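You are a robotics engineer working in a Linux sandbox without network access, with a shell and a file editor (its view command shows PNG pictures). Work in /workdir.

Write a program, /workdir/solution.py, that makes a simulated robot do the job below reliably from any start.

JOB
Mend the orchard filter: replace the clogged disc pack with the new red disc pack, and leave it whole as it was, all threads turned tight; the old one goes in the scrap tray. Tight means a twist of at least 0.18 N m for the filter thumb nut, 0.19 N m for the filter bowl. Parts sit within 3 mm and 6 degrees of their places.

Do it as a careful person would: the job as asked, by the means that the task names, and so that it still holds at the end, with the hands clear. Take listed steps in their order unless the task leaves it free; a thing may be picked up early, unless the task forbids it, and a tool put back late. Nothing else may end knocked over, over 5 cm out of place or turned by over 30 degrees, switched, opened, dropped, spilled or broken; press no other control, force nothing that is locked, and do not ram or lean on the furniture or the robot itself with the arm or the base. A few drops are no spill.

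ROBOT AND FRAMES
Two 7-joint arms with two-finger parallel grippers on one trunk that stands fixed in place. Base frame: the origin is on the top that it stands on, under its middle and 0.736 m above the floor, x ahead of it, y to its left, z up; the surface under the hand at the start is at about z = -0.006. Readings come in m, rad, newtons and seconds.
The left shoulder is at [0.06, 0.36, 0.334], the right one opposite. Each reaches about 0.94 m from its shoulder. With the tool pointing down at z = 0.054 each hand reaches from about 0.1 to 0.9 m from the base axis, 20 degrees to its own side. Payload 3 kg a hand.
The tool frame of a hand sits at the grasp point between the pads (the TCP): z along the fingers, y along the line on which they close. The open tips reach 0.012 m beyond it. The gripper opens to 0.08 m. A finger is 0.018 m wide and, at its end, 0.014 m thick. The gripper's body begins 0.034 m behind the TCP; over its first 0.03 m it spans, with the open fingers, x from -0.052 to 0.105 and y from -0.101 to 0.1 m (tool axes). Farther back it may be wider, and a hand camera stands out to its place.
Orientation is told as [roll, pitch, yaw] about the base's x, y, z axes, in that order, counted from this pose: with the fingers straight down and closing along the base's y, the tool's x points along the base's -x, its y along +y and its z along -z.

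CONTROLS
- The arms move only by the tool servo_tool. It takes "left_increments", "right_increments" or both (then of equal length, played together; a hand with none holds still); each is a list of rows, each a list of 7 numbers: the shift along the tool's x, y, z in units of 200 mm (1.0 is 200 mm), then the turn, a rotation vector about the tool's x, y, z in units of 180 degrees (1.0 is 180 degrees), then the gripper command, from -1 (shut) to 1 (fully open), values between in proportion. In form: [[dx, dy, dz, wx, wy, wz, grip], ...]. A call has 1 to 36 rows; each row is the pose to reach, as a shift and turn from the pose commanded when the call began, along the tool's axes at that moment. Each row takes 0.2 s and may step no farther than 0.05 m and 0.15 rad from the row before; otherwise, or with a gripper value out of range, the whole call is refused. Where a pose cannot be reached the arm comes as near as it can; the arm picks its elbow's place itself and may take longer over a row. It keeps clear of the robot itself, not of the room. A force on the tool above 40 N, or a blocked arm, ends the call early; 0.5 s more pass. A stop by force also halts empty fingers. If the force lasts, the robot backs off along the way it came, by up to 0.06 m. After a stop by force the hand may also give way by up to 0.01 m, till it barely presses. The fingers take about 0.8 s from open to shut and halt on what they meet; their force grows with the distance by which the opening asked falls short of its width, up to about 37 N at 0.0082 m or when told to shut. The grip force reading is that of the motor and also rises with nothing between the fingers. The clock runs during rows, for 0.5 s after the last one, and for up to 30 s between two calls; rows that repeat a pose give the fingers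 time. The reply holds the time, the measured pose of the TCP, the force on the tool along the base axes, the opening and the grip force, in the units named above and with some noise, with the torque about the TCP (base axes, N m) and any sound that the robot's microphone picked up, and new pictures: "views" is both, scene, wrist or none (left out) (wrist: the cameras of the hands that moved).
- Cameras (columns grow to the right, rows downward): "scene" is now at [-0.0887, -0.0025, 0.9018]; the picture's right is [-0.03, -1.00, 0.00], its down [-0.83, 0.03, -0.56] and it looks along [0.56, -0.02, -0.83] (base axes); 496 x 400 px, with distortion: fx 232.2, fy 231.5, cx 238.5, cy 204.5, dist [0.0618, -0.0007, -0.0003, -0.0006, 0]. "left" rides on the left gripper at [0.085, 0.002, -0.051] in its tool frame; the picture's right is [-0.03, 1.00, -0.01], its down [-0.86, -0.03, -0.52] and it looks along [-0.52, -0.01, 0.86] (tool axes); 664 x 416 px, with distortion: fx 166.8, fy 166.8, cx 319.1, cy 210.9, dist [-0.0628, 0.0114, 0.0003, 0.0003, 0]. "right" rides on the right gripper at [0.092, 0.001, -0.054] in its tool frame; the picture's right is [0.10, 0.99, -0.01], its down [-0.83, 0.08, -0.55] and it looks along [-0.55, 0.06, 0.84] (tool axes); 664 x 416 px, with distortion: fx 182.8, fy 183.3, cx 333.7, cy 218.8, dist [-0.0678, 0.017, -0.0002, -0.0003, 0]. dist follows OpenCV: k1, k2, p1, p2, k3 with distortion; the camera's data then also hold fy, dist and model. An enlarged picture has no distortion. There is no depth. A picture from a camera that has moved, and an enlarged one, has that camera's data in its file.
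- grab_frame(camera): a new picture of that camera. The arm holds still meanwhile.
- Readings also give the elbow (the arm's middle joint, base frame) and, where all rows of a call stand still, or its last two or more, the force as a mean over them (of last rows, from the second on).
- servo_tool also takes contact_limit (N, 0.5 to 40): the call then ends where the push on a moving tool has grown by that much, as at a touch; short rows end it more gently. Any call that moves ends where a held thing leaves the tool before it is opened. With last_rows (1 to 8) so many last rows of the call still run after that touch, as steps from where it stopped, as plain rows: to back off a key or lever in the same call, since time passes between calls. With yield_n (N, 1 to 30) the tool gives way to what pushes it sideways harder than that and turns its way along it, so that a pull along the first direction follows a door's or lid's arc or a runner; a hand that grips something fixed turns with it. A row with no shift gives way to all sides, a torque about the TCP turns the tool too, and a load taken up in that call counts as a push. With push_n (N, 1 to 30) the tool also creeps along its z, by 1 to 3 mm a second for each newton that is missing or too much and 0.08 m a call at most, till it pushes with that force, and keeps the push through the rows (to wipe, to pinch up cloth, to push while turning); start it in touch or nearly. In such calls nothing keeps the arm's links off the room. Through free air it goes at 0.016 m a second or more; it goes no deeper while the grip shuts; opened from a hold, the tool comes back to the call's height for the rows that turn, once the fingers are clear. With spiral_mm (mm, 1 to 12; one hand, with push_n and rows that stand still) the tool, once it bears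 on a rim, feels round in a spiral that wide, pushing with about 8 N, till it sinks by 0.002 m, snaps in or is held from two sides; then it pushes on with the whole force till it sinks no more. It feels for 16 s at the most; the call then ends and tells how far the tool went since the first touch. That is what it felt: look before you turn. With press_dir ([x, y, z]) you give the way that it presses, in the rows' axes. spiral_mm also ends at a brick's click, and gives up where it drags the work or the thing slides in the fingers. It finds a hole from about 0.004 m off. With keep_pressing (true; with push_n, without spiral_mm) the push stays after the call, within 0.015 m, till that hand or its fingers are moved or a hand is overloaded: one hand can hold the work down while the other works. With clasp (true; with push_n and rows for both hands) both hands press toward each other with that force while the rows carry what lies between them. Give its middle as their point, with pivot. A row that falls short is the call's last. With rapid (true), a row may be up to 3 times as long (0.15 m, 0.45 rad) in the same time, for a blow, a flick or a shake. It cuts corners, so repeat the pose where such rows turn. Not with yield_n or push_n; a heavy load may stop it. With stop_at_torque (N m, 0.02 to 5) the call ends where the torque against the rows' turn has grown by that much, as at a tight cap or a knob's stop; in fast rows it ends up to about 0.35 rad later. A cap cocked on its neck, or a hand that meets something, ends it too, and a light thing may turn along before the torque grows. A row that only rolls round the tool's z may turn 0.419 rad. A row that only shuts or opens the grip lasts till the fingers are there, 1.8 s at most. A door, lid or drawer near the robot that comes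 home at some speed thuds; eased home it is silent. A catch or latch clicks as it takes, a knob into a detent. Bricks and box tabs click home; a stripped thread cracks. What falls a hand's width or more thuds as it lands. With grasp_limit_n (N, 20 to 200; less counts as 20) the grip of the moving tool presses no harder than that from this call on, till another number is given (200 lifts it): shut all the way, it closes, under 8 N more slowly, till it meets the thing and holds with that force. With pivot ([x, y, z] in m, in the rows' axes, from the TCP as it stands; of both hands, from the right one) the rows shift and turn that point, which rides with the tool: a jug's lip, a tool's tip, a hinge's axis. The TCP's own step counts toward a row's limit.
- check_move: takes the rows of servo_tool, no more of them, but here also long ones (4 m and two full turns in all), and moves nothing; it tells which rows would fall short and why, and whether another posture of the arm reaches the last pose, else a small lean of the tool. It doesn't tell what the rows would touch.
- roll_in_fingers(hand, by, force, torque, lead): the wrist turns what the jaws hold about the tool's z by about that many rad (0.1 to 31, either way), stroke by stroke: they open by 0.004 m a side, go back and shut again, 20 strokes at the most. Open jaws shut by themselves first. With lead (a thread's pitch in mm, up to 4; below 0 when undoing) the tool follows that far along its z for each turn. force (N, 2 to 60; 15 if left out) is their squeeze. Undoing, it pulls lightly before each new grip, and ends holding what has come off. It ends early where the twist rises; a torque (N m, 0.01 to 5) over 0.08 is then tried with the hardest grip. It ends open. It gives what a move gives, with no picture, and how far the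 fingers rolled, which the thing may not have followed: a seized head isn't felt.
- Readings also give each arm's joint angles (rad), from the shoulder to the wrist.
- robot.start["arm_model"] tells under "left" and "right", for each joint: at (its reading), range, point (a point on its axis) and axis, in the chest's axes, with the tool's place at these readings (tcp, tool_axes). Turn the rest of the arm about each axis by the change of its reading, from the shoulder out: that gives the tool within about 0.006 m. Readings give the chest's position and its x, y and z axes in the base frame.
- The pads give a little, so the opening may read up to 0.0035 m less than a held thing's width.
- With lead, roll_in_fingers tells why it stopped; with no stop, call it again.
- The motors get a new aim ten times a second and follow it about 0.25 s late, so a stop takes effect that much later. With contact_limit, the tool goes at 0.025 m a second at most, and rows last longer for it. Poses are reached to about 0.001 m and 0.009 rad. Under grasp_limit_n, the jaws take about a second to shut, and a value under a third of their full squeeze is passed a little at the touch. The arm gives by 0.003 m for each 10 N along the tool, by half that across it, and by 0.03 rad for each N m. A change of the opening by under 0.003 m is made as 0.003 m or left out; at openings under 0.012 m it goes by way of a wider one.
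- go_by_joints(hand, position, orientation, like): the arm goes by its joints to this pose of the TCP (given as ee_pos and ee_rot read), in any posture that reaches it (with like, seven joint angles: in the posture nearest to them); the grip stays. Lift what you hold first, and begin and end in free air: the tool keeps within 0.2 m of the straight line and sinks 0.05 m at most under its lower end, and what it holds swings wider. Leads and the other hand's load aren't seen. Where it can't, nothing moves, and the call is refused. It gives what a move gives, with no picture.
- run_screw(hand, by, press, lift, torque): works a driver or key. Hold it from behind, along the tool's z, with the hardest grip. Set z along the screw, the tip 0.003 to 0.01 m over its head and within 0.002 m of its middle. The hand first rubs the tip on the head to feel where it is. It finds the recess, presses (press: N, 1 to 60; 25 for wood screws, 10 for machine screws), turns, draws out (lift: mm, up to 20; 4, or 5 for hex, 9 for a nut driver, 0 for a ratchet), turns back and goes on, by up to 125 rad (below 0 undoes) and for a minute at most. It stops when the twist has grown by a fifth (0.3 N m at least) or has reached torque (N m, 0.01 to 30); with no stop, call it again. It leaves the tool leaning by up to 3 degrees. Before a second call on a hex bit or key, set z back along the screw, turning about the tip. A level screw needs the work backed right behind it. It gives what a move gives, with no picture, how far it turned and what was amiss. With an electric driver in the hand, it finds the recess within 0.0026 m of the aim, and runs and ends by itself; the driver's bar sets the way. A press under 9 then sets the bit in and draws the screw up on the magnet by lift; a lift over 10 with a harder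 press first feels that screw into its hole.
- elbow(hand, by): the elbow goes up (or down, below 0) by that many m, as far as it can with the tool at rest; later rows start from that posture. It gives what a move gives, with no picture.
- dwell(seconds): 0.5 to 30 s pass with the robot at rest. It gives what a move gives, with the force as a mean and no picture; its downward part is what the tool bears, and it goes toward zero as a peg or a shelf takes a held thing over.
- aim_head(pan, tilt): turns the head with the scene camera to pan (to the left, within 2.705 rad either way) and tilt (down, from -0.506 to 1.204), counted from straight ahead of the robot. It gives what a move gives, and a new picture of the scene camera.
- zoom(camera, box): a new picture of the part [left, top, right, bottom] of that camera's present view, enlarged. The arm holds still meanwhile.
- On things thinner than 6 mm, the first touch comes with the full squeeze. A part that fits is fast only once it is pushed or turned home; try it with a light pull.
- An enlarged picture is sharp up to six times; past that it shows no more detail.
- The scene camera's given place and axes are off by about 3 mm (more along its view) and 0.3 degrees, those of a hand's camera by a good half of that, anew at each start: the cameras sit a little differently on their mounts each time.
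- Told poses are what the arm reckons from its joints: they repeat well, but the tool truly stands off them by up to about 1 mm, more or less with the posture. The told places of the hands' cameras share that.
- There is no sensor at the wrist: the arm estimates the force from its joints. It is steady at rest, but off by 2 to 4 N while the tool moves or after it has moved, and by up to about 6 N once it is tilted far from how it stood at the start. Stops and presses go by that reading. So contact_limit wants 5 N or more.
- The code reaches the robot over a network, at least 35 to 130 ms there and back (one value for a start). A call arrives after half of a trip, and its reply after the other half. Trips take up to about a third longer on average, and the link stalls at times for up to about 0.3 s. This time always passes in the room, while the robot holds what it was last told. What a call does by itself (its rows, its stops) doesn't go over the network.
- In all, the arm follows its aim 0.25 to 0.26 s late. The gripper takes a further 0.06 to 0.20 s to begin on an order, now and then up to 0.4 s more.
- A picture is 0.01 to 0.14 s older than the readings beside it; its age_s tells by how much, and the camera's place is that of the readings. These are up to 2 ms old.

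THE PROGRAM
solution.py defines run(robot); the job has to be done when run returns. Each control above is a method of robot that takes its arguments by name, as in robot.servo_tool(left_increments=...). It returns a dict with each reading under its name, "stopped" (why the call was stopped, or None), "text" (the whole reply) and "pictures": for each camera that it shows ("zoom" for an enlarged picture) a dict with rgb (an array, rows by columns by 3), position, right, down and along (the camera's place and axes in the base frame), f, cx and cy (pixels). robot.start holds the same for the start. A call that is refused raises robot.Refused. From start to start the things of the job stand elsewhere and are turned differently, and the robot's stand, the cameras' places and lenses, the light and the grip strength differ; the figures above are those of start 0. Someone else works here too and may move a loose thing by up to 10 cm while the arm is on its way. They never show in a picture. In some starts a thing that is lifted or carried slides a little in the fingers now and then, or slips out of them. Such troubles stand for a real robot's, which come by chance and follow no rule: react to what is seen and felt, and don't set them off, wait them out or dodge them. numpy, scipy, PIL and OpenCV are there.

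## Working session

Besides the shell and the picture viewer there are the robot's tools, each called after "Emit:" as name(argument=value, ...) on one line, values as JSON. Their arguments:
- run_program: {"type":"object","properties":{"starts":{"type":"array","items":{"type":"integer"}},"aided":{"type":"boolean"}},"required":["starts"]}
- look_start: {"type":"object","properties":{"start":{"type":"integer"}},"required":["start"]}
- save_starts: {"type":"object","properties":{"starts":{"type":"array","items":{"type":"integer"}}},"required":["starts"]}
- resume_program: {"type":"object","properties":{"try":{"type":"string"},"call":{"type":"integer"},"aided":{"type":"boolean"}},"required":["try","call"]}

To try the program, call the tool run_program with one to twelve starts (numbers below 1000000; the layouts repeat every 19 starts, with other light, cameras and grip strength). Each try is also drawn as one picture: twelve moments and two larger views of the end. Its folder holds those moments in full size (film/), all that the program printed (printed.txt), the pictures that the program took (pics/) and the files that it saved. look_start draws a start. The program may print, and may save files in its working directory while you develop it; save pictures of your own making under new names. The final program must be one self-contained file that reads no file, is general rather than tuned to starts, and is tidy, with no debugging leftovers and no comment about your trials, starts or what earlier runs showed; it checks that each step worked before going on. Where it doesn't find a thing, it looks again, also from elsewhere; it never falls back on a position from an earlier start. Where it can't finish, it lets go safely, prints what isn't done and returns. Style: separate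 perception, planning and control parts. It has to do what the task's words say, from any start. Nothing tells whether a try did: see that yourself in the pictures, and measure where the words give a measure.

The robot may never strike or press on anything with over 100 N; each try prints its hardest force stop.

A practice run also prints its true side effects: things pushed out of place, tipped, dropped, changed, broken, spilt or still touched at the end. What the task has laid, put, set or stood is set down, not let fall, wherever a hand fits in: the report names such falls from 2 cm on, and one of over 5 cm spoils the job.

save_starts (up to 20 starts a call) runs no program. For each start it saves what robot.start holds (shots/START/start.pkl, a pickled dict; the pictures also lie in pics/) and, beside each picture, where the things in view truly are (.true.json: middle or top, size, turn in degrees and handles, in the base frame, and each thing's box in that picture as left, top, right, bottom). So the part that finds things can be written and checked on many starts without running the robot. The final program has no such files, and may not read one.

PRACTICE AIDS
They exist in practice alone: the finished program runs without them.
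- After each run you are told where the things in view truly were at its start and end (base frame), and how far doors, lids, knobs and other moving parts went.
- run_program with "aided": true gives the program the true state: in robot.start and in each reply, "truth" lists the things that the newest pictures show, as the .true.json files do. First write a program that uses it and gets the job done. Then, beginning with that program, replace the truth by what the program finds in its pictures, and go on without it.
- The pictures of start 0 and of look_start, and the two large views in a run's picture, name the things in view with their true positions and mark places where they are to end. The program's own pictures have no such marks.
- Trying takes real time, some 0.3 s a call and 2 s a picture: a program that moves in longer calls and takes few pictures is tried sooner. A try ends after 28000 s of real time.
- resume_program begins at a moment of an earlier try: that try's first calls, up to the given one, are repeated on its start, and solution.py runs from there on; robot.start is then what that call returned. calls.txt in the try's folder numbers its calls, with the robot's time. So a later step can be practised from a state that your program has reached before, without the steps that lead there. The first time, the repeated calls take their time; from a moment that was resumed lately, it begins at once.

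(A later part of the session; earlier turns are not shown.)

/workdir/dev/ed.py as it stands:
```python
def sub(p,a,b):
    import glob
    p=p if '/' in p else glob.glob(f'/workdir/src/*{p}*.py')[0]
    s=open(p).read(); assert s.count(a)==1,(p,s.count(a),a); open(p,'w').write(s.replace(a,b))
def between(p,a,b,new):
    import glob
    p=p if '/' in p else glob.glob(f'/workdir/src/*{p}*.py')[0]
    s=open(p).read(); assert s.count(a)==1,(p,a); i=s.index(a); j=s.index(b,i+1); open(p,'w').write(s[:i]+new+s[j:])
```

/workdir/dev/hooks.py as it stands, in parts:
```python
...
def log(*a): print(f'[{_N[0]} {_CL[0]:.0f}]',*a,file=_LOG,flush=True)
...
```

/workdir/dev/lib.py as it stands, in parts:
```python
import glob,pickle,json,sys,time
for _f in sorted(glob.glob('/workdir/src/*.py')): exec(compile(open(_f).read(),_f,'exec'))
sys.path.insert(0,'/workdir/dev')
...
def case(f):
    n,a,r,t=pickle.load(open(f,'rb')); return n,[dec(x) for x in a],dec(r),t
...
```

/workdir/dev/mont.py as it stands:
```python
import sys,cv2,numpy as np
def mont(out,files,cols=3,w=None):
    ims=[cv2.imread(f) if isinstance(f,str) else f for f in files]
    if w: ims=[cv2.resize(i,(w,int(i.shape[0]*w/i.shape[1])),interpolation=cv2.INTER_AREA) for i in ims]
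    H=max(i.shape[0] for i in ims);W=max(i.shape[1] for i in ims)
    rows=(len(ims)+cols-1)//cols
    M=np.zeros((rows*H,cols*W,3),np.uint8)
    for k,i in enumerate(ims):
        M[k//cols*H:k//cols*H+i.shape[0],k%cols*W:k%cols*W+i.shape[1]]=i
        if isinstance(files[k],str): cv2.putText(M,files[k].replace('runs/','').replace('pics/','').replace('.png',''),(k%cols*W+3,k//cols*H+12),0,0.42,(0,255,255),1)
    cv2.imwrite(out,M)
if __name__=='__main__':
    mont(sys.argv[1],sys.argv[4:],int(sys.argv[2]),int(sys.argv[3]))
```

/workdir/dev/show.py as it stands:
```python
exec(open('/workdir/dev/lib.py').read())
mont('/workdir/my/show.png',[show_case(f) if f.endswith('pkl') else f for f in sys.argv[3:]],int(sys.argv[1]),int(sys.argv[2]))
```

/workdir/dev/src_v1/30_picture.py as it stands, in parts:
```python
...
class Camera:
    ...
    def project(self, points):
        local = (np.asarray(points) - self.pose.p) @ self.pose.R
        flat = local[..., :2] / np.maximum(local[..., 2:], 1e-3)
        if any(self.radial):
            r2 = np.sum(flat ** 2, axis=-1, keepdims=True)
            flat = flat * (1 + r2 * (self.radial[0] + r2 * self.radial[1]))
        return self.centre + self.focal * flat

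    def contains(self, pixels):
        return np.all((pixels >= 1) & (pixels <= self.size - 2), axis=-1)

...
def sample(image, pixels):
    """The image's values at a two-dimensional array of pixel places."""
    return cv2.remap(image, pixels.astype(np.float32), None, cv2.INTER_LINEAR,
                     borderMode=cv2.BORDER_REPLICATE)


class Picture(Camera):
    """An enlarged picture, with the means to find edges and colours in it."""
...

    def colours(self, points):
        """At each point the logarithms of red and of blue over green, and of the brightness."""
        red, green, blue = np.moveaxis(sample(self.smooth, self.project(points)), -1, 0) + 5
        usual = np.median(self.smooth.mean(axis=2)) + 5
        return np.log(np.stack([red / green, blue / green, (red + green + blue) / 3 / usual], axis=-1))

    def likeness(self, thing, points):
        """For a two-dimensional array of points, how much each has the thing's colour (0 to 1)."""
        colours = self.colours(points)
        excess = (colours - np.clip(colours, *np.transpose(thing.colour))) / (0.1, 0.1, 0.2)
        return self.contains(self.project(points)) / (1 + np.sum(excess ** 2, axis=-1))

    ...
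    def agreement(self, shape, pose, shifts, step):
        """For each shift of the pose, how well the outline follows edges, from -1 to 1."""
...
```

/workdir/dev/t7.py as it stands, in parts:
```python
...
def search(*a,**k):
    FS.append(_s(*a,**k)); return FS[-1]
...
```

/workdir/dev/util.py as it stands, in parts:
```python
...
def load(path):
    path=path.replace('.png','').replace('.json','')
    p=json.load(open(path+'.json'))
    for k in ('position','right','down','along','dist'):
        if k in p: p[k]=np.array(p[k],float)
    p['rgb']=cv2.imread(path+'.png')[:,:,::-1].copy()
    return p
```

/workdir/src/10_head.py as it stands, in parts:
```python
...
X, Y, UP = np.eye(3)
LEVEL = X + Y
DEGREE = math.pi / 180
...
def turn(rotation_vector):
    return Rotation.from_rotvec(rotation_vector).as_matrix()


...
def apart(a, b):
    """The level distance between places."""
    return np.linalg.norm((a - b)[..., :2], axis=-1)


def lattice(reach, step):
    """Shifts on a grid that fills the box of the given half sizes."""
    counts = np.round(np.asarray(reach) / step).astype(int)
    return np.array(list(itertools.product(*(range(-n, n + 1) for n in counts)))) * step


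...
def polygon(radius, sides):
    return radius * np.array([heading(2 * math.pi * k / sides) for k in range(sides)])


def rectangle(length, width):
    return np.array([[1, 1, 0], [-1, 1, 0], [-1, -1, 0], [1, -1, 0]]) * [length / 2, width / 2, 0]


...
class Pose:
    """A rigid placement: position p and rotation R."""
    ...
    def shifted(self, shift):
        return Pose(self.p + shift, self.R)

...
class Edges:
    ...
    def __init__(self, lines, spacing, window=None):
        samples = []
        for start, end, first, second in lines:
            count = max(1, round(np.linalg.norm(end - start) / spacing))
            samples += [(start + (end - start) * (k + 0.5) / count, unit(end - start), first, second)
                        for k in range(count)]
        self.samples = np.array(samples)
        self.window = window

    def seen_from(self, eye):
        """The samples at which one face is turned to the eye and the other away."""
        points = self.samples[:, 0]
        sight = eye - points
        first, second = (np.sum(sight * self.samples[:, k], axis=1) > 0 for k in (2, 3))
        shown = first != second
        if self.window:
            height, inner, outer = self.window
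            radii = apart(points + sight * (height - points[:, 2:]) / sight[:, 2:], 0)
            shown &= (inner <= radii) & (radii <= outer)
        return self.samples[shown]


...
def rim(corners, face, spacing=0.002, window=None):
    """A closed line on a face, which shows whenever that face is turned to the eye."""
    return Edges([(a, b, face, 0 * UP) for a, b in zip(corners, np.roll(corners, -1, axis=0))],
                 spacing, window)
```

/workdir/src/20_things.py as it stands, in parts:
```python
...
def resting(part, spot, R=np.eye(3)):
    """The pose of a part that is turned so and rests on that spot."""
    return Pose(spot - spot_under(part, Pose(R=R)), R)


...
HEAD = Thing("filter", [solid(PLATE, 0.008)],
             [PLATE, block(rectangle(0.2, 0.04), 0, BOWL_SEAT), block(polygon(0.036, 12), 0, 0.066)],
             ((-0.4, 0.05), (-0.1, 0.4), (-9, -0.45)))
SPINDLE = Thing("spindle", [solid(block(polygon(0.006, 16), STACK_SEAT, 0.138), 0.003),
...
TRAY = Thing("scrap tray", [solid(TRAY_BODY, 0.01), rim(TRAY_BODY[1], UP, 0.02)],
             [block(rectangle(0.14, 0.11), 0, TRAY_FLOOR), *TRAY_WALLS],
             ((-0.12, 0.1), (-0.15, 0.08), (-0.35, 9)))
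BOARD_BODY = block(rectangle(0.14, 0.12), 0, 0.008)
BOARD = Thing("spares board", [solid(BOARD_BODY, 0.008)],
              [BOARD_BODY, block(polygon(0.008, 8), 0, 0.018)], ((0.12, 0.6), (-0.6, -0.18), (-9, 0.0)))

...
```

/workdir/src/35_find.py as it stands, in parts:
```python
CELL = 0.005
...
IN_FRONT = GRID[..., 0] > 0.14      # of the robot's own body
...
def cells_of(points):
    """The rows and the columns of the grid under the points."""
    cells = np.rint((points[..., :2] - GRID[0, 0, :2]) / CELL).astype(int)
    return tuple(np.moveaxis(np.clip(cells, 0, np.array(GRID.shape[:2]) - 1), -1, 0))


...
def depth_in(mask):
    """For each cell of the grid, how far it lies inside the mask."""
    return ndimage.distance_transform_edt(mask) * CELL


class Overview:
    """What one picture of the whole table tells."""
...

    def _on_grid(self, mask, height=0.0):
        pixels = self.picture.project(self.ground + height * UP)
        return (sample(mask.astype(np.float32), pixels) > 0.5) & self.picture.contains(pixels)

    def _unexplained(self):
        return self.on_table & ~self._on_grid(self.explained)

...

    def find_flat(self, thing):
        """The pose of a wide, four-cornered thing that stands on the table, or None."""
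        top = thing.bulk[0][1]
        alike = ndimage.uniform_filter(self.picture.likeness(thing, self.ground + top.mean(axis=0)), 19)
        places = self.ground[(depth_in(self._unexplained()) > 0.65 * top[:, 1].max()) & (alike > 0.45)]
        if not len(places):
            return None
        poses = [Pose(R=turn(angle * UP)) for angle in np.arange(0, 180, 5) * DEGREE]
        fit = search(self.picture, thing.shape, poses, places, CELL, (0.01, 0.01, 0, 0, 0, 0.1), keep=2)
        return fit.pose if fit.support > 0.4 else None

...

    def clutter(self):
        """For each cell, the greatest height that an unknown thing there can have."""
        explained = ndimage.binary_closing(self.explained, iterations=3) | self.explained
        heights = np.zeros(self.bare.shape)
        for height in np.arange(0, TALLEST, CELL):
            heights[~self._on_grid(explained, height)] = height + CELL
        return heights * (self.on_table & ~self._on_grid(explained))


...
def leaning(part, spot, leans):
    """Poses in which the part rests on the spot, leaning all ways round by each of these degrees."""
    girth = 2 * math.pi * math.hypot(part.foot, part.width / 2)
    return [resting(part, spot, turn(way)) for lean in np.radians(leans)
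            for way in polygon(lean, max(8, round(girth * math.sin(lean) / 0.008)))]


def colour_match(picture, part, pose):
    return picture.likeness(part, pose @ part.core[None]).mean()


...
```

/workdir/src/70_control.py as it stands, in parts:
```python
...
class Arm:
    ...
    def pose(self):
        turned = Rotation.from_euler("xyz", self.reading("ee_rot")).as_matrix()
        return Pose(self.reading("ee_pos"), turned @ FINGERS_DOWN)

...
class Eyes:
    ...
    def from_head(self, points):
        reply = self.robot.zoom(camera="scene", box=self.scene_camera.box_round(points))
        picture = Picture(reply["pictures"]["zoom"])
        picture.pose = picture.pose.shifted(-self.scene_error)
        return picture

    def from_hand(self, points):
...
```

```bash
cd /workdir && cat dev/util.py; ls shots/3 shots/3/pics; python3 -c "
import json;d=json.load(open('shots/3/pics/000_scene.true.json'));print(json.dumps(d)[:900])"; ls runs/*/*overview.pkl | wc -l; ls runs/*/*overview.pkl | sed 's/.*_start\([0-9]*\).*/\1/' | sort -n | uniq -c | tr '\n' ' '; du -sh runs shots; df -h . | tail -1
```

```text
import json,sys,os,glob
sys.path.insert(0,'/workdir/dev')
from base import *
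from mont import mont
def load(path):
    path=path.replace('.png','').replace('.json','')
    p=json.load(open(path+'.json'))
    for k in ('position','right','down','along','dist'):
        if k in p: p[k]=np.array(p[k],float)
    p['rgb']=cv2.imread(path+'.png')[:,:,::-1].copy()
    return p
shots/3:
pics
start.pkl

shots/3/pics:
000_left.json
000_left.png
000_left.true.json
000_right.json
000_right.png
000_right.true.json
000_scene.json
000_scene.png
000_scene.true.json
{"time_s": 0.0, "things": [{"name": "filter head", "centre": [0.317, -0.025, 0.07], "size": [0.2, 0.13, 0.156], "yaw": 134.0, "tilt": 0, "foot_top_z": [-0.008, 0.148], "box": [257, 210, 313, 259]}, {"name": "red disc pack", "centre": [0.471, -0.182, 0.003], "size": [0.042, 0.042, 0.022], "yaw": 134.0, "tilt": 0, "foot_top_z": [-0.008, 0.014], "box": [319, 202, 329, 213]}, {"name": "yellow disc pack", "centre": [0.317, -0.025, 0.093], "size": [0.042, 0.042, 0.022], "yaw": 134.0, "tilt": 0, "foot_top_z": [0.082, 0.104]}, {"name": "blue disc pack", "centre": [0.317, -0.025, 0.115], "size": [0.042, 0.042, 0.022], "yaw": 134.0, "tilt": 0, "foot_top_z": [0.104, 0.126]}, {"name": "filter collar", "centre": [0.317, -0.025, 0.131], "size": [0.042, 0.042, 0.01], "yaw": 134.0, "tilt": 0, "foot_top_z": [0.126, 0.136], "box": [282, 215, 293, 225]}, {"name": "filter thumb nut", "centre": [0.317, -0.02
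431
     10 0      26 1      21 2       8 3      32 4      12 5      35 6       7 7       7 8      75 9      50 10       9 11       6 12      37 13      10 14       9 15      29 16       3 17       2 18       3 19       3 20       6 21       4 22       4 24       3 26       3 28       4 29       3 31       4 34       3 36       3 37 5.7G	runs
197M	shots
/dev/vda        252G  7.3G   74G   9% /
```

Emit:
save_starts(starts=[60,61,62,63,64,65,66,67,68,69,70,71,72,73,74,75,76,77,78,79])

```text
shots/60: start.pkl, pics/000_scene.true.json, pics/000_right.true.json, pics/000_left.true.json
shots/61: start.pkl, pics/000_scene.true.json, pics/000_right.true.json, pics/000_left.true.json
shots/62: start.pkl, pics/000_scene.true.json, pics/000_right.true.json, pics/000_left.true.json
shots/63: start.pkl, pics/000_scene.true.json, pics/000_right.true.json, pics/000_left.true.json
shots/64: start.pkl, pics/000_scene.true.json, pics/000_right.true.json, pics/000_left.true.json
shots/65: start.pkl, pics/000_scene.true.json, pics/000_right.true.json, pics/000_left.true.json
shots/66: start.pkl, pics/000_scene.true.json, pics/000_right.true.json, pics/000_left.true.json
shots/67: start.pkl, pics/000_scene.true.json, pics/000_right.true.json, pics/000_left.true.json
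shots/68: start.pkl, pics/000_scene.true.json, pics/000_right.true.json, pics/000_left.true.json
shots/69: start.pkl, pics/000_scene.true.json, pics/000_right.true.json, pics/000_left.true.json
shots/70: start.pkl, pics/000_scene.true.json, pics/000_right.true.json, pics/000_left.true.json
shots/71: start.pkl, pics/000_scene.true.json, pics/000_right.true.json, pics/000_left.true.json
shots/72: start.pkl, pics/000_scene.true.json, pics/000_right.true.json, pics/000_left.true.json
shots/73: start.pkl, pics/000_scene.true.json, pics/000_right.true.json, pics/000_left.true.json
shots/74: start.pkl, pics/000_scene.true.json, pics/000_right.true.json, pics/000_left.true.json
shots/75: start.pkl, pics/000_scene.true.json, pics/000_right.true.json, pics/000_left.true.json
shots/76: start.pkl, pics/000_scene.true.json, pics/000_right.true.json, pics/000_left.true.json
shots/77: start.pkl, pics/000_scene.true.json, pics/000_right.true.json, pics/000_left.true.json
shots/78: start.pkl, pics/000_scene.true.json, pics/000_right.true.json, pics/000_left.true.json
shots/79: start.pkl, pics/000_scene.true.json, pics/000_right.true.json, pics/000_left.true.json
```

Emit:
save_starts(starts=[80,81,82,83,84,85,86,87,88,89,90,91,92,93,94,95,96,97,98,99])

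```text
shots/80: start.pkl, pics/000_scene.true.json, pics/000_right.true.json, pics/000_left.true.json
shots/81: start.pkl, pics/000_scene.true.json, pics/000_right.true.json, pics/000_left.true.json
shots/82: start.pkl, pics/000_scene.true.json, pics/000_right.true.json, pics/000_left.true.json
shots/83: start.pkl, pics/000_scene.true.json, pics/000_right.true.json, pics/000_left.true.json
shots/84: start.pkl, pics/000_scene.true.json, pics/000_right.true.json, pics/000_left.true.json
shots/85: start.pkl, pics/000_scene.true.json, pics/000_right.true.json, pics/000_left.true.json
shots/86: start.pkl, pics/000_scene.true.json, pics/000_right.true.json, pics/000_left.true.json
shots/87: start.pkl, pics/000_scene.true.json, pics/000_right.true.json, pics/000_left.true.json
shots/88: start.pkl, pics/000_scene.true.json, pics/000_right.true.json, pics/000_left.true.json
shots/89: start.pkl, pics/000_scene.true.json, pics/000_right.true.json, pics/000_left.true.json
shots/90: start.pkl, pics/000_scene.true.json, pics/000_right.true.json, pics/000_left.true.json
shots/91: start.pkl, pics/000_scene.true.json, pics/000_right.true.json, pics/000_left.true.json
shots/92: start.pkl, pics/000_scene.true.json, pics/000_right.true.json, pics/000_left.true.json
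shots/93: start.pkl, pics/000_scene.true.json, pics/000_right.true.json, pics/000_left.true.json
shots/94: start.pkl, pics/000_scene.true.json, pics/000_right.true.json, pics/000_left.true.json
shots/95: start.pkl, pics/000_scene.true.json, pics/000_right.true.json, pics/000_left.true.json
shots/96: start.pkl, pics/000_scene.true.json, pics/000_right.true.json, pics/000_left.true.json
shots/97: start.pkl, pics/000_scene.true.json, pics/000_right.true.json, pics/000_left.true.json
shots/98: start.pkl, pics/000_scene.true.json, pics/000_right.true.json, pics/000_left.true.json
shots/99: start.pkl, pics/000_scene.true.json, pics/000_right.true.json, pics/000_left.true.json
```

```bash
cd /workdir && cat > dev/t10.py <<'EOF'
exec(open('/workdir/dev/lib.py').read())
np.set_printoptions(precision=2)
R={}
for s in range(100):
    d=load(f'shots/{s}/pics/000_scene'); pic=Picture(d); T={o['name']:o for o in json.load(open(f'shots/{s}/pics/000_scene.true.json'))['things']}
    ov=Overview(pic,0.0)
    tab=np.log(np.median(pic.smooth[ov.bare_pixels],axis=0)+5); tabc=np.array([tab[0]-tab[1],tab[2]-tab[1],np.log(np.exp(tab).mean()/(np.median(pic.smooth.mean(axis=2))+5))])
    lum=pic.smooth.min(axis=2); m=(lum>np.percentile(lum,90))&(pic.smooth.max(axis=2)<252)
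    wh=np.log(np.median(pic.smooth[m],axis=0)+5) if m.any() else np.zeros(3); whc=np.array([wh[0]-wh[1],wh[2]-wh[1],np.log(np.exp(wh).mean()/(np.median(pic.smooth.mean(axis=2))+5))])
    R.setdefault('table',[]).append((tabc,tabc,whc)); R.setdefault('white',[]).append((whc,tabc,whc))
    for n,pts in (('filter head',np.array([[x,y,0.012-0.078] for x in(-.08,-.05,.05,.08) for y in(-.05,.05)])),('scrap tray',lattice((2,2,0),1)*[.02,.015,0]),('filter spares board',lattice((2,2,0),1)*[.025,.02,0]),('red disc pack',polygon(.012,8)+.005*UP)):
        if n in T:
            o=T[n]; c=np.median(pic.colours((Pose(o['centre'],turn(o['yaw']*DEGREE*UP))@pts)[None])[0],axis=0); R.setdefault(n,[]).append((c,tabc,whc))
for n,v in R.items():
    v=np.array(v); print(n,len(v))
    for lab,x in (('raw',v[:,0]),('-table',v[:,0]-v[:,1]),('-white',v[:,0]-v[:,2])):
        print('   %-7s'%lab,*[np.percentile(x[:,k],[0,5,50,95,100]) for k in range(3)])
EOF
python3 dev/t10.py
```

```text
table 100
   raw     [-0.28 -0.23 -0.12 -0.04  0.01] [-0.29 -0.24 -0.11 -0.    0.05] [-0.1  -0.04  0.06  0.21  0.26]
   -table  [0. 0. 0. 0. 0.] [0. 0. 0. 0. 0.] [0. 0. 0. 0. 0.]
   -white  [-0.22 -0.17 -0.11 -0.08 -0.07] [-0.18 -0.15 -0.09 -0.04  0.02] [-0.52 -0.49 -0.36 -0.19 -0.12]
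white 100
   raw     [-0.18 -0.09 -0.    0.06  0.09] [-0.14 -0.1  -0.02  0.06  0.11] [0.26 0.31 0.41 0.53 0.55]
   -table  [0.07 0.08 0.11 0.17 0.22] [-0.02  0.04  0.09  0.15  0.18] [0.12 0.19 0.36 0.49 0.52]
   -white  [0. 0. 0. 0. 0.] [0. 0. 0. 0. 0.] [0. 0. 0. 0. 0.]
filter head 100
   raw     [-0.29 -0.19 -0.09 -0.01  0.03] [-0.09 -0.05  0.04  0.15  0.22] [-0.77 -0.66 -0.48 -0.32 -0.23]
   -table  [-0.06 -0.03  0.02  0.08  0.09] [0.08 0.11 0.16 0.21 0.28] [-0.91 -0.78 -0.54 -0.34 -0.21]
   -white  [-0.17 -0.13 -0.09 -0.05 -0.03] [0.01 0.04 0.07 0.11 0.19] [-1.19 -1.08 -0.9  -0.71 -0.64]
filter spares board 90
   raw     [0.12 0.16 0.24 0.35 0.37] [-0.55 -0.46 -0.3  -0.15 -0.05] [-0.71 -0.63 -0.49 -0.33 -0.23]
   -table  [0.28 0.3  0.36 0.45 0.54] [-0.46 -0.35 -0.17 -0.07 -0.01] [-0.8  -0.72 -0.57 -0.32 -0.26]
   -white  [0.19 0.19 0.24 0.32 0.35] [-0.54 -0.43 -0.27 -0.17 -0.13] [-1.13 -1.07 -0.89 -0.7  -0.63]
red disc pack 100
   raw     [0.42 0.53 0.78 1.13 1.3 ] [-0.64 -0.48 -0.08  0.13  0.26] [-0.8  -0.71 -0.49 -0.24 -0.1 ]
   -table  [0.54 0.67 0.91 1.23 1.42] [-0.48 -0.35 -0.    0.23  0.27] [-0.93 -0.83 -0.57 -0.25 -0.14]
   -white  [0.41 0.56 0.78 1.14 1.28] [-0.55 -0.43 -0.09  0.14  0.21] [-1.35 -1.15 -0.91 -0.59 -0.5 ]
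scrap tray 61
   raw     [-0.17 -0.08  0.02  0.07  0.1 ] [-0.16 -0.12 -0.03  0.06  0.11] [-0.1  -0.06  0.08  0.3   0.66]
   -table  [0.02 0.1  0.12 0.17 0.18] [0.03 0.04 0.08 0.14 0.16] [-0.28 -0.2   0.03  0.28  0.69]
   -white  [-0.05 -0.01  0.01  0.02  0.04] [-0.03 -0.03 -0.01  0.01  0.05] [-0.54 -0.49 -0.34 -0.06  0.26]
```

```bash
cd /workdir && cat > dev/t11.py <<'EOF'
exec(open('/workdir/dev/lib.py').read())
np.set_printoptions(precision=2)
import re
def cands(s,thing):
    top = thing.bulk[0][1]
    spots = s.ground[depth_in(s._unexplained()) > 0.65 * top[:, 1].max()]
    patches = np.round(spots / 0.08) * 0.08
    out=[]
    for patch in np.unique(patches, axis=0):
        poses=[Pose(patch,turn(a*UP)) for a in np.arange(0,180,5)*DEGREE]
        fit=search(s.picture,thing.shape,poses,spots[apart(patches,patch)==0]-patch,CELL,(0.01,0.01,0,0,0,0.1),keep=1)
        L,W=2*top[0,:2]
        ring=rim(rectangle(L+0.06,W+0.06),UP,0.01).samples[:,0]+(0.015 if thing is TRAY else 0.005)*UP
        sur=s.bare[cells_of(fit.pose@ring)].mean()
        px=s.picture.project(fit.pose@ring); sur=sample(s.bare_pixels.astype(np.float32),px[None]).mean()
        core=lattice((4,4,0),1)*[L,W,0]/10+top[0,2]*UP
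        if thing is HEAD: core=core[np.abs(core[:,1])>0.03]
        col=s.picture.likeness(thing,(fit.pose@core)[None]).mean()
        med=np.median(s.picture.colours((fit.pose@core)[None])[0],axis=0)
        ag=s.picture.agreement(thing.shape,fit.pose,np.zeros((1,3)),0)[0]
        out.append((fit.pose.p,fit.support,ag,sur,col,med))
    return out
fs=[f for f in sorted(glob.glob('runs/02[3478]_start*/*overview.pkl'))]
D=[]
for f in fs:
    n,a,r,t=case(f); pic,table=a
    if pic.pose.p[2]<0.8: continue
    s=int(re.search(r'start(\d+)',f)[1]); T={o['name']:o for o in json.load(open(f'shots/{s}/pics/000_scene.true.json'))['things']}; T.update(t)
    ov=Overview(pic,table)
    lum=pic.smooth.min(axis=2); m=(lum>np.percentile(lum,90))&(pic.smooth.max(axis=2)<252); wh=np.log(np.median(pic.smooth[m],axis=0)+5)
    for th,nm in ((HEAD,'filter head'),(TRAY,'scrap tray'),(BOARD,'filter spares board')):
        o=T.get(nm) or (T.get('filter scrap') if th is TRAY else None)
        c=o and np.array(o.get('centre',o.get('top')))
        D.append((f,th.name,c,cands(ov,th),np.array([wh[0]-wh[1],wh[2]-wh[1],0])))
pickle.dump(D,open('/tmp/D.pkl','wb')); print(len(D))
EOF
time python3 dev/t11.py; cat > dev/t12.py <<'EOF'
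import pickle,numpy as np
np.set_printoptions(precision=2,suppress=True,linewidth=200)
D=pickle.load(open('/tmp/D.pkl','rb'))
for name in ('filter','scrap tray','spares board'):
    G=[];B=[];M=[];miss=[]
    for f,n,c,C,wh in D:
        if n!=name or c is None: continue
        g=[x for x in C if np.linalg.norm((x[0]-c)[:2])<0.015]; b=[x for x in C if np.linalg.norm((x[0]-c)[:2])>0.05]
        if not g: miss.append(f); continue
        g=max(g,key=lambda x:x[2]); G.append([*g[1:5],g[2]*g[3],g[2]*g[3]*g[4]]); M.append([*g[5],*(g[5]-wh)[:2]])
        B.append(np.max([[*x[1:5],x[2]*x[3],x[2]*x[3]*x[4]] for x in b],axis=0))
    G=np.array(G);B=np.array(B);M=np.array(M); print(name,len(G),'miss',miss)
    for k,l in enumerate(('sup','agree','sur','col','a*s','a*s*c')): print('  %-6s'%l,np.percentile(G[:,k],[0,5,25,50,100]),'false',np.percentile(B[:,k],[50,95,100]),'min ratio %.2f'%np.min(G[:,k]/B[:,k]))
    print('  col',*[np.percentile(M[:,k],[0,50,100]) for k in range(5)])
EOF
python3 dev/t12.py
```

```text
Still running in the background as job /tmp/bash_jobs.1000/9dbd79689121 (pid 8634).
```

```bash
cat /tmp/bash_jobs.1000/9dbd79689121/stdout /tmp/bash_jobs.1000/9dbd79689121/stderr
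```

```text
411
filter 137 miss []
  sup    [0.74 0.79 0.86 0.9  0.97] false [0.7  0.79 0.81] min ratio 0.97
  agree  [0.61 0.67 0.71 0.74 0.86] false [0.56 0.73 0.74] min ratio 0.90
  sur    [0.73 0.77 0.83 0.89 1.  ] false [1. 1. 1.] min ratio 0.73
  col    [0.59 0.64 0.73 0.8  0.95] false [0.71 0.95 1.  ] min ratio 0.67
  a*s    [0.49 0.56 0.61 0.65 0.84] false [0.45 0.5  0.55] min ratio 1.03
  a*s*c  [0.36 0.39 0.46 0.52 0.73] false [0.19 0.28 0.29] min ratio 1.34
  col [-0.23 -0.1  -0.01] [-0.08  0.02  0.17] [-0.68 -0.48 -0.31] [-0.13 -0.09 -0.04] [0.05 0.09 0.15]
scrap tray 132 miss ['runs/023_start7/f007_overview.pkl', 'runs/023_start8/f007_overview.pkl', 'runs/024_start7/f007_overview.pkl', 'runs/024_start8/f007_overview.pkl', 'runs/028_start26/f007_overview.pkl']
  sup    [0.41 0.54 0.6  0.65 0.79] false [0.69 0.77 0.82] min ratio 0.68
  agree  [0.55 0.61 0.63 0.65 0.78] false [0.64 0.76 0.82] min ratio 0.77
  sur    [0.63 0.78 0.86 0.94 1.  ] false [0.94 1.   1.  ] min ratio 0.69
  col    [0.69 0.79 0.85 0.92 1.  ] false [1. 1. 1.] min ratio 0.69
  a*s    [0.43 0.51 0.57 0.61 0.78] false [0.55 0.72 0.8 ] min ratio 0.62
  a*s*c  [0.34 0.4  0.51 0.55 0.72] false [0.18 0.25 0.34] min ratio 1.37
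  col [-0.12 -0.01  0.07] [-0.16 -0.06  0.05] [-0.39  0.    0.54] [-0.01  0.01  0.04] [-0.04 -0.01  0.03]
spares board 123 miss ['runs/023_start7/f007_overview.pkl', 'runs/024_start7/f007_overview.pkl']
  sup    [0.57 0.77 0.87 0.9  0.98] false [0.74 0.83 0.86] min ratio 0.75
  agree  [0.64 0.69 0.75 0.82 0.95] false [0.67 0.72 0.77] min ratio 0.91
  sur    [0.76 0.8  0.86 0.92 1.  ] false [0.98 1.   1.  ] min ratio 0.76
  col    [0.85 0.86 0.94 0.97 1.  ] false [0.97 1.   1.  ] min ratio 0.87
  a*s    [0.55 0.58 0.66 0.75 0.95] false [0.61 0.71 0.72] min ratio 0.82
  a*s*c  [0.54 0.56 0.63 0.73 0.9 ] false [0.17 0.37 0.42] min ratio 1.70
  col [0.12 0.21 0.38] [-0.46 -0.32 -0.22] [-0.6  -0.43 -0.24] [0.19 0.25 0.31] [-0.44 -0.26 -0.16]

real	13m23.471s
user	13m22.280s
sys	0m0.706s
```

```bash
cd /workdir && cat > dev/t13.py <<'EOF'
exec(open('/workdir/dev/lib.py').read())
np.set_printoptions(precision=2)
R={}
for f in sorted(glob.glob('runs/02[48]_start*/*find_[ul]*.pkl')):
    n,a,r,t=case(f)
    if r is not None: R.setdefault((a[1].name,n),[]).append((colour_match(a[0],a[1],r),f,np.median(a[0].colours(r@a[1].core[None])[0],axis=0)))
for k,v in sorted(R.items()):
    c=np.array([x[2] for x in v]); print(k,len(v),np.percentile([x[0] for x in v],[0,5,50]),*[np.percentile(c[:,i],[0,100]) for i in range(3)],min(v,key=lambda x:x[0])[1][5:22])
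EOF
python3 dev/t13.py; python3 dev/show.py 3 600 runs/028_start26/f007_overview.pkl runs/024_start8/f007_overview.pkl runs/028_start22/f147_find_loose.pkl; python3 - <<'EOF'
import pickle,numpy as np
np.set_printoptions(precision=3,suppress=True)
for f,n,c,C,wh in pickle.load(open('/tmp/D.pkl','rb')):
    if f in('runs/028_start26/f007_overview.pkl','runs/024_start8/f007_overview.pkl') and n=='scrap tray':
        print(f,c,[(x[0],np.array(x[1:5])) for x in C if np.linalg.norm((x[0]-c)[:2])<0.03])
EOF
```

```text
('blue disc pack', 'find_loose') 46 [1. 1. 1.] [-0.71 -0.13] [0.33 0.76] [-0.62 -0.  ] 024_start10/f272_
('blue disc pack', 'find_upright') 69 [0.66 0.76 0.88] [-0.65 -0.16] [0.25 0.77] [-0.43  0.12] 028_start36/f139_
('bowl', 'find_loose') 44 [0.99 1.   1.  ] [-0.11  0.11] [-0.11  0.04] [-1.14 -0.34] 028_start19/f445_
('bowl', 'find_upright') 86 [0.75 0.75 0.83] [-0.12  0.11] [-0.11  0.05] [-1.05 -0.44] 024_start10/f024_
('clogged disc pack', 'find_loose') 33 [1. 1. 1.] [0.07 0.34] [-0.42 -0.15] [-0.79 -0.04] 028_start22/f210_
('clogged disc pack', 'find_upright') 23 [0.72 0.74 0.79] [0.06 0.33] [-0.38 -0.13] [-0.14  0.06] 028_start29/f170_
('collar', 'find_loose') 60 [0.89 0.98 1.  ] [-0.09  0.14] [-0.13 -0.  ] [0.08 0.54] 024_start5/f293_f
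('collar', 'find_upright') 68 [0.85 0.89 1.  ] [-0.09  0.14] [-0.16  0.  ] [0.09 0.8 ] 024_start10/f121_
('red disc pack', 'find_loose') 50 [1. 1. 1.] [0.87 1.43] [-1.35  0.32] [-0.5  0.1] 024_start10/f201_
('red disc pack', 'find_upright') 44 [0.76 0.76 0.76] [0.84 1.29] [-1.02  0.28] [-0.02  0.27] 028_start24/f250_
('thumb nut', 'find_loose') 46 [1. 1. 1.] [-0.11  0.11] [-0.09  0.06] [-1.35 -0.55] 024_start10/f347_
('thumb nut', 'find_upright') 87 [0.98 1.   1.  ] [-0.11  0.13] [-0.1   0.06] [-1.27 -0.1 ] 028_start20/f488_
('yellow disc pack', 'find_loose') 47 [0.97 1.   1.  ] [0.05 0.38] [-3.45 -0.87] [-0.21  0.22] 024_start7/f254_f
('yellow disc pack', 'find_upright') 67 [0.76 0.76 0.88] [0.04 0.33] [-2.79 -0.87] [-0.01  0.63] 024_start8/f275_f
runs/024_start8/f007_overview.pkl [0.507 0.128 0.006] [(array([0.491, 0.114, 0.   ]), array([0.434, 0.477, 0.904, 0.907])), (array([ 0.489,  0.124, -0.   ]), array([0.593, 0.676, 0.953, 0.901])), (array([0.524, 0.116, 0.   ]), array([0.298, 0.136, 0.911, 0.824])), (array([0.524, 0.132, 0.   ]), array([0.302, 0.155, 0.961, 0.819]))]
runs/028_start26/f007_overview.pkl [0.499 0.159 0.006] [(array([ 0.482,  0.16 , -0.   ]), array([0.591, 0.679, 0.882, 0.926])), (array([ 0.517,  0.168, -0.   ]), array([0.347, 0.188, 0.965, 0.951]))]
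```

View /workdir/my/show.png

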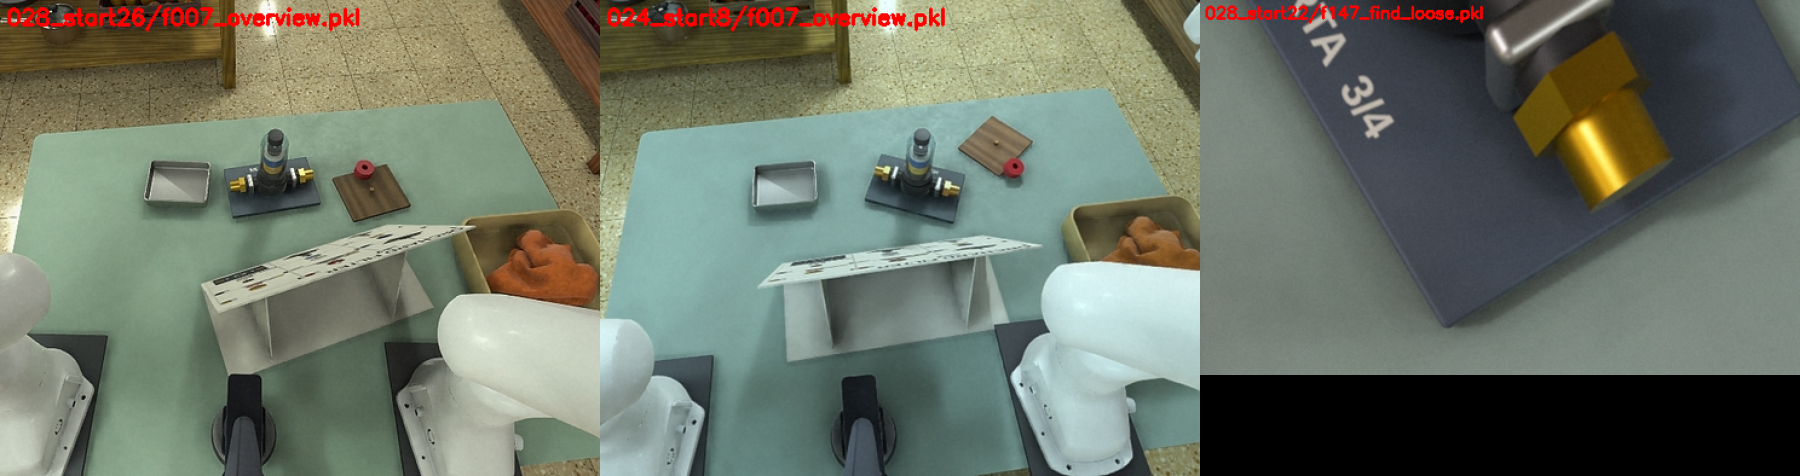

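```bash
cd /workdir && cat > dev/t14.py <<'EOF'
exec(open('/workdir/dev/lib.py').read())
np.set_printoptions(precision=1)
E=[]
for s in range(100):
    d=load(f'shots/{s}/pics/000_scene'); pic=Picture(d); T={o['name']:o for o in json.load(open(f'shots/{s}/pics/000_scene.true.json'))['things']}
    o=T['filter head']; p=Pose([*o['centre'][:2],0],turn(o['yaw']*DEGREE*UP))
    fit=search(pic,HEAD.shape,[p],lattice((.045,.045,0),.003),.003,(.01,.01,0,0,0,.05),keep=1)
    E.append([*(1000*(fit.pose.p-p.p)[:2]),1000*o['foot_top_z'][0],100*fit.support,s])
E=np.array(E); print(np.percentile(E,[0,2,10,50,90,98,100],axis=0),E.std(axis=0)); print(E[np.abs(E[:,:2]).max(axis=1)>19])
EOF
python3 dev/t14.py
```

```text
[[-13.3  -9.1 -10.   72.7   0. ]
 [-13.   -5.7 -10.   73.6   2. ]
 [ -7.   -3.2  -9.   80.2   9.9]
 [ -0.4   2.1  -4.   90.2  49.5]
 [  4.4   7.   -1.   95.3  89.1]
 [  8.    9.5   0.   96.7  97. ]
 [ 10.7   9.7   0.   98.2  99. ]] [ 4.8  3.9  3.1  6.1 28.9]
[]
```

```bash
cd /workdir && cat > /tmp/e.py <<'EOF'
exec(open('/workdir/dev/ed.py').read())
between('find','    def find_flat(self, thing):','    def clutter(self):','''    def _candidates(self, thing, stances, spots, slack):
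        """For each patch of the spots, the pose that fits best and how well it follows edges."""
        patches = np.round(spots / 0.06) * 0.06
        for patch in np.unique(patches, axis=0):
            pose = search(self.picture, thing.shape, [pose.shifted(patch) for pose in stances],
                          spots[apart(patches, patch) == 0] - patch, CELL, slack, keep=1).pose
            yield pose, self.picture.agreement(thing.shape, pose, np.zeros((1, 3)), 0)[0]

    def find_flat(self, thing):
        """The pose of a wide, four-cornered thing, or None.

        It is told by its outline, its colour and the bare table all round it.
        """
        length, width, height = thing.bulk[0][1, 0] * [2, 2, 1]
        face = rim(rectangle(0.7 * length, 0.7 * width) + height * UP, UP).points
        border = rim(rectangle(length + 0.06, width + 0.06) + 0.01 * UP, UP).points
        alike = ndimage.uniform_filter(self.picture.likeness(thing, self.ground + height * UP), 19)
        spots = self.ground[(depth_in(self._unexplained()) > 0.32 * width) & (alike > 0.35)]
        stances = [Pose(R=turn(angle * UP)) for angle in np.arange(0, 180, 5) * DEGREE]
        best, least = None, 0.28
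        for pose, edges in self._candidates(thing, stances, spots, (0.01, 0.01, 0, 0, 0, 0.1)):
            score = (edges * self.picture.likeness(thing, pose @ face[None]).mean()
                     * self._shown_in(self.bare_pixels, pose @ border[None]).mean())
            if score > least:
                best, least = pose, score
        return best

    def sightings(self, part, count):
        """The poses in which a loose part most likely stands or lies, by outline and colour."""
        scored = []
        for stances in ([resting(part, 0)], leaning(part, 0, [90])):
            height = stances[0].p[2]
            alike = self.picture.likeness(part, self.ground + height * UP)
            alike = ndimage.uniform_filter(alike * ~self._on_grid(self.bare_pixels, height), 5)
            spots = self.ground[(alike > 0.35) & self.on_table & IN_FRONT]
            scored += [(edges * colour_match(self.picture, part, pose), pose) for pose, edges in
                       self._candidates(part, stances, spots, (0.005, 0.005, 0.005, 0.05, 0.05, 0))]
        poses = []
        for score, pose in sorted(scored, key=lambda entry: -entry[0]):
            if score > 0.4 and all(apart(pose.p, other.p) > 0.03 for other in poses):
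                poses.append(pose)
        return poses[:count]

''')
between('find','    def _on_grid(self','    def _unexplained','''    def _shown_in(self, mask, points):
        pixels = self.picture.project(points)
        return (sample(mask.astype(np.float32), pixels) > 0.5) & self.picture.contains(pixels)

    def _on_grid(self, mask, height=0.0):
        return self._shown_in(mask, self.ground + height * UP)

''')
sub('head','''        self.samples = np.array(samples)
''','''        self.samples = np.array(samples)
        self.points = self.samples[:, 0]
''')
sub('head','''        points = self.samples[:, 0]
        sight = eye - points
''','''        sight = eye - self.points
''')
sub('head','apart(points + sight * (height - points[:, 2:])','apart(self.points + sight * (height - self.points[:, 2:])')
sub('picture','''    def colours(self, points):''','''    def balance(self):
        """Takes the colour cast out, given that the lightest things in the picture are white."""
        light = self.smooth.min(axis=2) * (self.smooth.max(axis=2) < 252)
        white = np.median(self.smooth[light >= np.percentile(light, 90)], axis=0)
        self.smooth *= white.mean() / white

    def colours(self, points):''')
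sub('control','''        picture.pose = picture.pose.shifted(-self.scene_error)
''','''        picture.pose = picture.pose.shifted(-self.scene_error)
        picture.balance()
''')
sub('things','((-0.4, 0.05), (-0.1, 0.4), (-9, -0.45))','((-0.4, 0.0), (0.0, 0.4), (-9, -0.3))')
sub('things','((-0.12, 0.1), (-0.15, 0.08), (-0.35, 9))','((-0.1, 0.1), (-0.12, 0.08), (-0.35, 9))')
sub('things','((0.12, 0.6), (-0.6, -0.18), (-9, 0.0))','((0.15, 0.6), (-0.6, -0.12), (-9, -0.1))')
EOF
python3 /tmp/e.py; cat > dev/t11.py <<'EOF'
exec(open('/workdir/dev/lib.py').read().replace("exec(compile(open(_f).read(),","exec(compile(open(_f).read().replace('            if score > least:','            SC.append((score,pose))\\n            if score > least:'),"))
np.set_printoptions(precision=2)
import re
mode=sys.argv[1]
fs=sorted(glob.glob('runs/02[478]_start*/*overview.pkl')+glob.glob('runs/02[0-35]_start[0-2]/*overview.pkl')[:6]+glob.glob('runs/02[0-35]_start15/*overview.pkl')[:3]) if mode=='head' else sorted(glob.glob('runs/02[4-8]_start*/*overview.pkl'))
G={};seen=set();t0=time.time();n0=0
for f in fs:
    n,a,r,t=case(f); pic,table=a
    if (pic.pose.p[2]>0.8)!=(mode=='head'): continue
    s=int(re.search(r'start(\d+)',f)[1]); T={o['name']:o for o in json.load(open(f'shots/{s}/pics/000_scene.true.json'))['things']}; T.update(t)
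    if mode=='head': pic.balance()
    else:
        key=(s,*np.round(pic.pose.p/0.03))
        if key in seen: continue
        seen.add(key)
    ov=Overview(pic,table); n0+=1
    for th,nm in ((HEAD,'filter head'),(TRAY,'scrap tray'),(BOARD,'filter spares board'))[:3 if mode=='head' else 2]:
        o=T.get(nm) or (T.get('filter scrap') if th is TRAY else None)
        if not o: continue
        c=np.array(o.get('centre',o.get('top'))); SC=[]; p=ov.find_flat(th)
        g=max([x for x,q in SC if apart(q.p,c)<0.02],default=0); b=max([x for x,q in SC if apart(q.p,c)>0.05],default=0)
        vis=pic.contains(pic.project(c*LEVEL+polygon(0.08,8))).all()
        G.setdefault(th.name,[]).append((g,b,vis))
        if (p is None and vis) or (p and apart(p.p,c)>0.02): print('BAD',f,th.name,'%.2f %.2f'%(g,b),p and np.round(1000*(p.p-c)[:2]))
for k,v in G.items():
    v=np.array(v); print(k,int(v[:,2].sum()),np.percentile(v[v[:,2]>0,0],[0,5,25,50]),'false',np.percentile(v[:,1],[50,95,100]))
print((time.time()-t0)/n0,'s each')
EOF
(python3 dev/t11.py head > /tmp/h.txt 2>&1 & python3 dev/t11.py hand > /tmp/g.txt 2>&1; wait); cat /tmp/h.txt; tail -30 /tmp/g.txt
```

```text
filter 107 [0.33 0.41 0.45 0.48] false [0.19 0.3  0.31]
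scrap tray 107 [0.37 0.49 0.57 0.62] false [0.19 0.24 0.27]
spares board 95 [0.55 0.57 0.64 0.73] false [0.14 0.2  0.23]
3.0474483120107205 s each
BAD runs/024_start10/f1075_overview.pkl filter 0.21 0.00 None
BAD runs/025_start1/f064_overview.pkl filter 0.27 0.10 None
BAD runs/025_start1/f097_overview.pkl filter 0.26 0.12 None
BAD runs/025_start1/f146_overview.pkl filter 0.21 0.20 None
BAD runs/026_start16/f070_overview.pkl filter 0.11 0.15 None
BAD runs/026_start16/f088_overview.pkl filter 0.00 0.06 None
BAD runs/028_start22/f151_overview.pkl filter 0.25 0.07 None
filter 33 [0.   0.17 0.29 0.35] false [0.05 0.16 0.2 ]
scrap tray 6 [0.4  0.45 0.62 0.64] false [0.05 0.2  0.22]
0.3485362561973366 s each
```

```bash
cd /workdir && cat > dev/t15.py <<'EOF'
exec(open('/workdir/dev/lib.py').read().replace("exec(compile(open(_f).read(),","exec(compile(open(_f).read().replace('            if score > least:','            SC.append((score,pose,edges,self.picture.likeness(thing, pose @ face[None]).mean(),np.median(self.picture.likeness(thing, pose @ face[None])),self._shown_in(self.bare_pixels, pose @ border[None]).mean(),self._shown_in(self.bare_pixels, pose @ face[None]).mean()))\\n            if score > least:'),"))
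np.set_printoptions(precision=2)
import re
for f in sorted(glob.glob('runs/02[48]_start*/f0[12]*overview.pkl')):
    n,a,r,t=case(f); pic,table=a; pic.balance(); ov=Overview(pic,table); c=np.array(t['filter head']['centre']); SC=[]; ov.find_flat(HEAD)
    g=max([x for x in SC if apart(x[1].p,c)<0.02],key=lambda x:x[0]); b=max([x for x in SC if apart(x[1].p,c)>0.05],key=lambda x:x[0])
    print(f[5:16],np.array([g[0],*g[2:]]),np.array([b[0],*b[2:]]),b[1].p[:2],'%.2f'%apart(b[1].p,c))
EOF
python3 dev/t15.py
```

```text
024_start10 [0.45 0.83 0.7  1.   0.77 0.  ] [0.28 0.45 0.63 0.69 1.   0.18] [0.49 0.16] 0.28
024_start11 [0.42 0.72 0.68 1.   0.85 0.  ] [0.21 0.42 0.51 0.59 0.95 0.25] [0.43 0.27] 0.25
024_start12 [0.45 0.69 0.85 1.   0.76 0.  ] [0.14 0.35 0.68 0.97 0.57 0.29] [ 0.29 -0.01] 0.06
024_start13 [0.5  0.68 0.85 1.   0.87 0.  ] [0.18 0.33 0.73 0.95 0.74 0.27] [ 0.47 -0.05] 0.07
024_start14 [0.48 0.71 0.77 1.   0.87 0.  ] [0.16 0.3  0.68 0.99 0.79 0.19] [ 0.53 -0.1 ] 0.05
024_start16 [0.54 0.72 0.82 1.   0.92 0.  ] [0.18 0.46 0.43 0.45 0.89 0.36] [0.23 0.2 ] 0.29
024_start4/ [0.36 0.75 0.66 1.   0.72 0.  ] [0.19 0.41 0.46 0.54 1.   0.31] [0.45 0.21] 0.29
024_start5/ [0.46 0.73 0.68 1.   0.92 0.  ] [0.15 0.3  0.67 0.98 0.74 0.3 ] [ 0.57 -0.16] 0.06
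024_start6/ [0.48 0.78 0.8  1.   0.77 0.  ] [0.27 0.45 0.59 0.72 1.   0.33] [0.39 0.18] 0.27
024_start7/ [0.49 0.77 0.7  1.   0.92 0.  ] [0.23 0.4  0.69 0.73 0.83 0.23] [0.5  0.15] 0.20
024_start8/ [0.5  0.81 0.7  1.   0.89 0.  ] [0.31 0.42 0.76 0.87 1.   0.27] [0.51 0.11] 0.27
024_start9/ [0.47 0.68 0.81 1.   0.85 0.  ] [0.12 0.28 0.73 0.98 0.57 0.2 ] [0.52 0.07] 0.05
028_start19 [0.39 0.74 0.69 0.89 0.77 0.  ] [0.19 0.49 0.48 0.46 0.8  0.28] [0.53 0.09] 0.20
028_start20 [0.52 0.72 0.8  1.   0.9  0.  ] [0.19 0.35 0.69 1.   0.77 0.19] [ 0.55 -0.05] 0.06
028_start21 [0.43 0.67 0.7  0.98 0.91 0.  ] [0.3  0.47 0.64 0.65 1.   0.24] [0.49 0.21] 0.26
028_start22 [0.6  0.69 0.88 1.   0.99 0.  ] [0.19 0.34 0.71 0.87 0.8  0.33] [0.2  0.22] 0.28
028_start24 [0.43 0.72 0.64 0.9  0.92 0.  ] [0.14 0.31 0.63 0.84 0.74 0.3 ] [ 0.57 -0.16] 0.06
028_start26 [0.44 0.72 0.69 0.99 0.9  0.  ] [0.19 0.4  0.47 0.55 1.   0.33] [0.5  0.19] 0.24
028_start28 [0.48 0.7  0.8  1.   0.84 0.  ] [0.1  0.28 0.7  0.99 0.53 0.29] [0.53 0.06] 0.07
028_start29 [0.46 0.84 0.71 1.   0.77 0.  ] [0.29 0.43 0.69 0.78 1.   0.27] [0.49 0.14] 0.26
028_start31 [0.41 0.63 0.85 1.   0.78 0.  ] [0.06 0.23 0.62 0.62 0.44 0.27] [ 0.39 -0.09] 0.06
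028_start34 [0.61 0.74 0.88 1.   0.93 0.  ] [0.12 0.37 0.35 0.22 0.94 0.49] [0.16 0.16] 0.26
028_start36 [0.42 0.66 0.7  0.97 0.91 0.  ] [0.23 0.5  0.55 0.58 0.83 0.23] [0.43 0.18] 0.22
028_start37 [0.52 0.82 0.69 1.   0.92 0.  ] [0.28 0.45 0.61 0.59 1.   0.23] [0.39 0.21] 0.31
```

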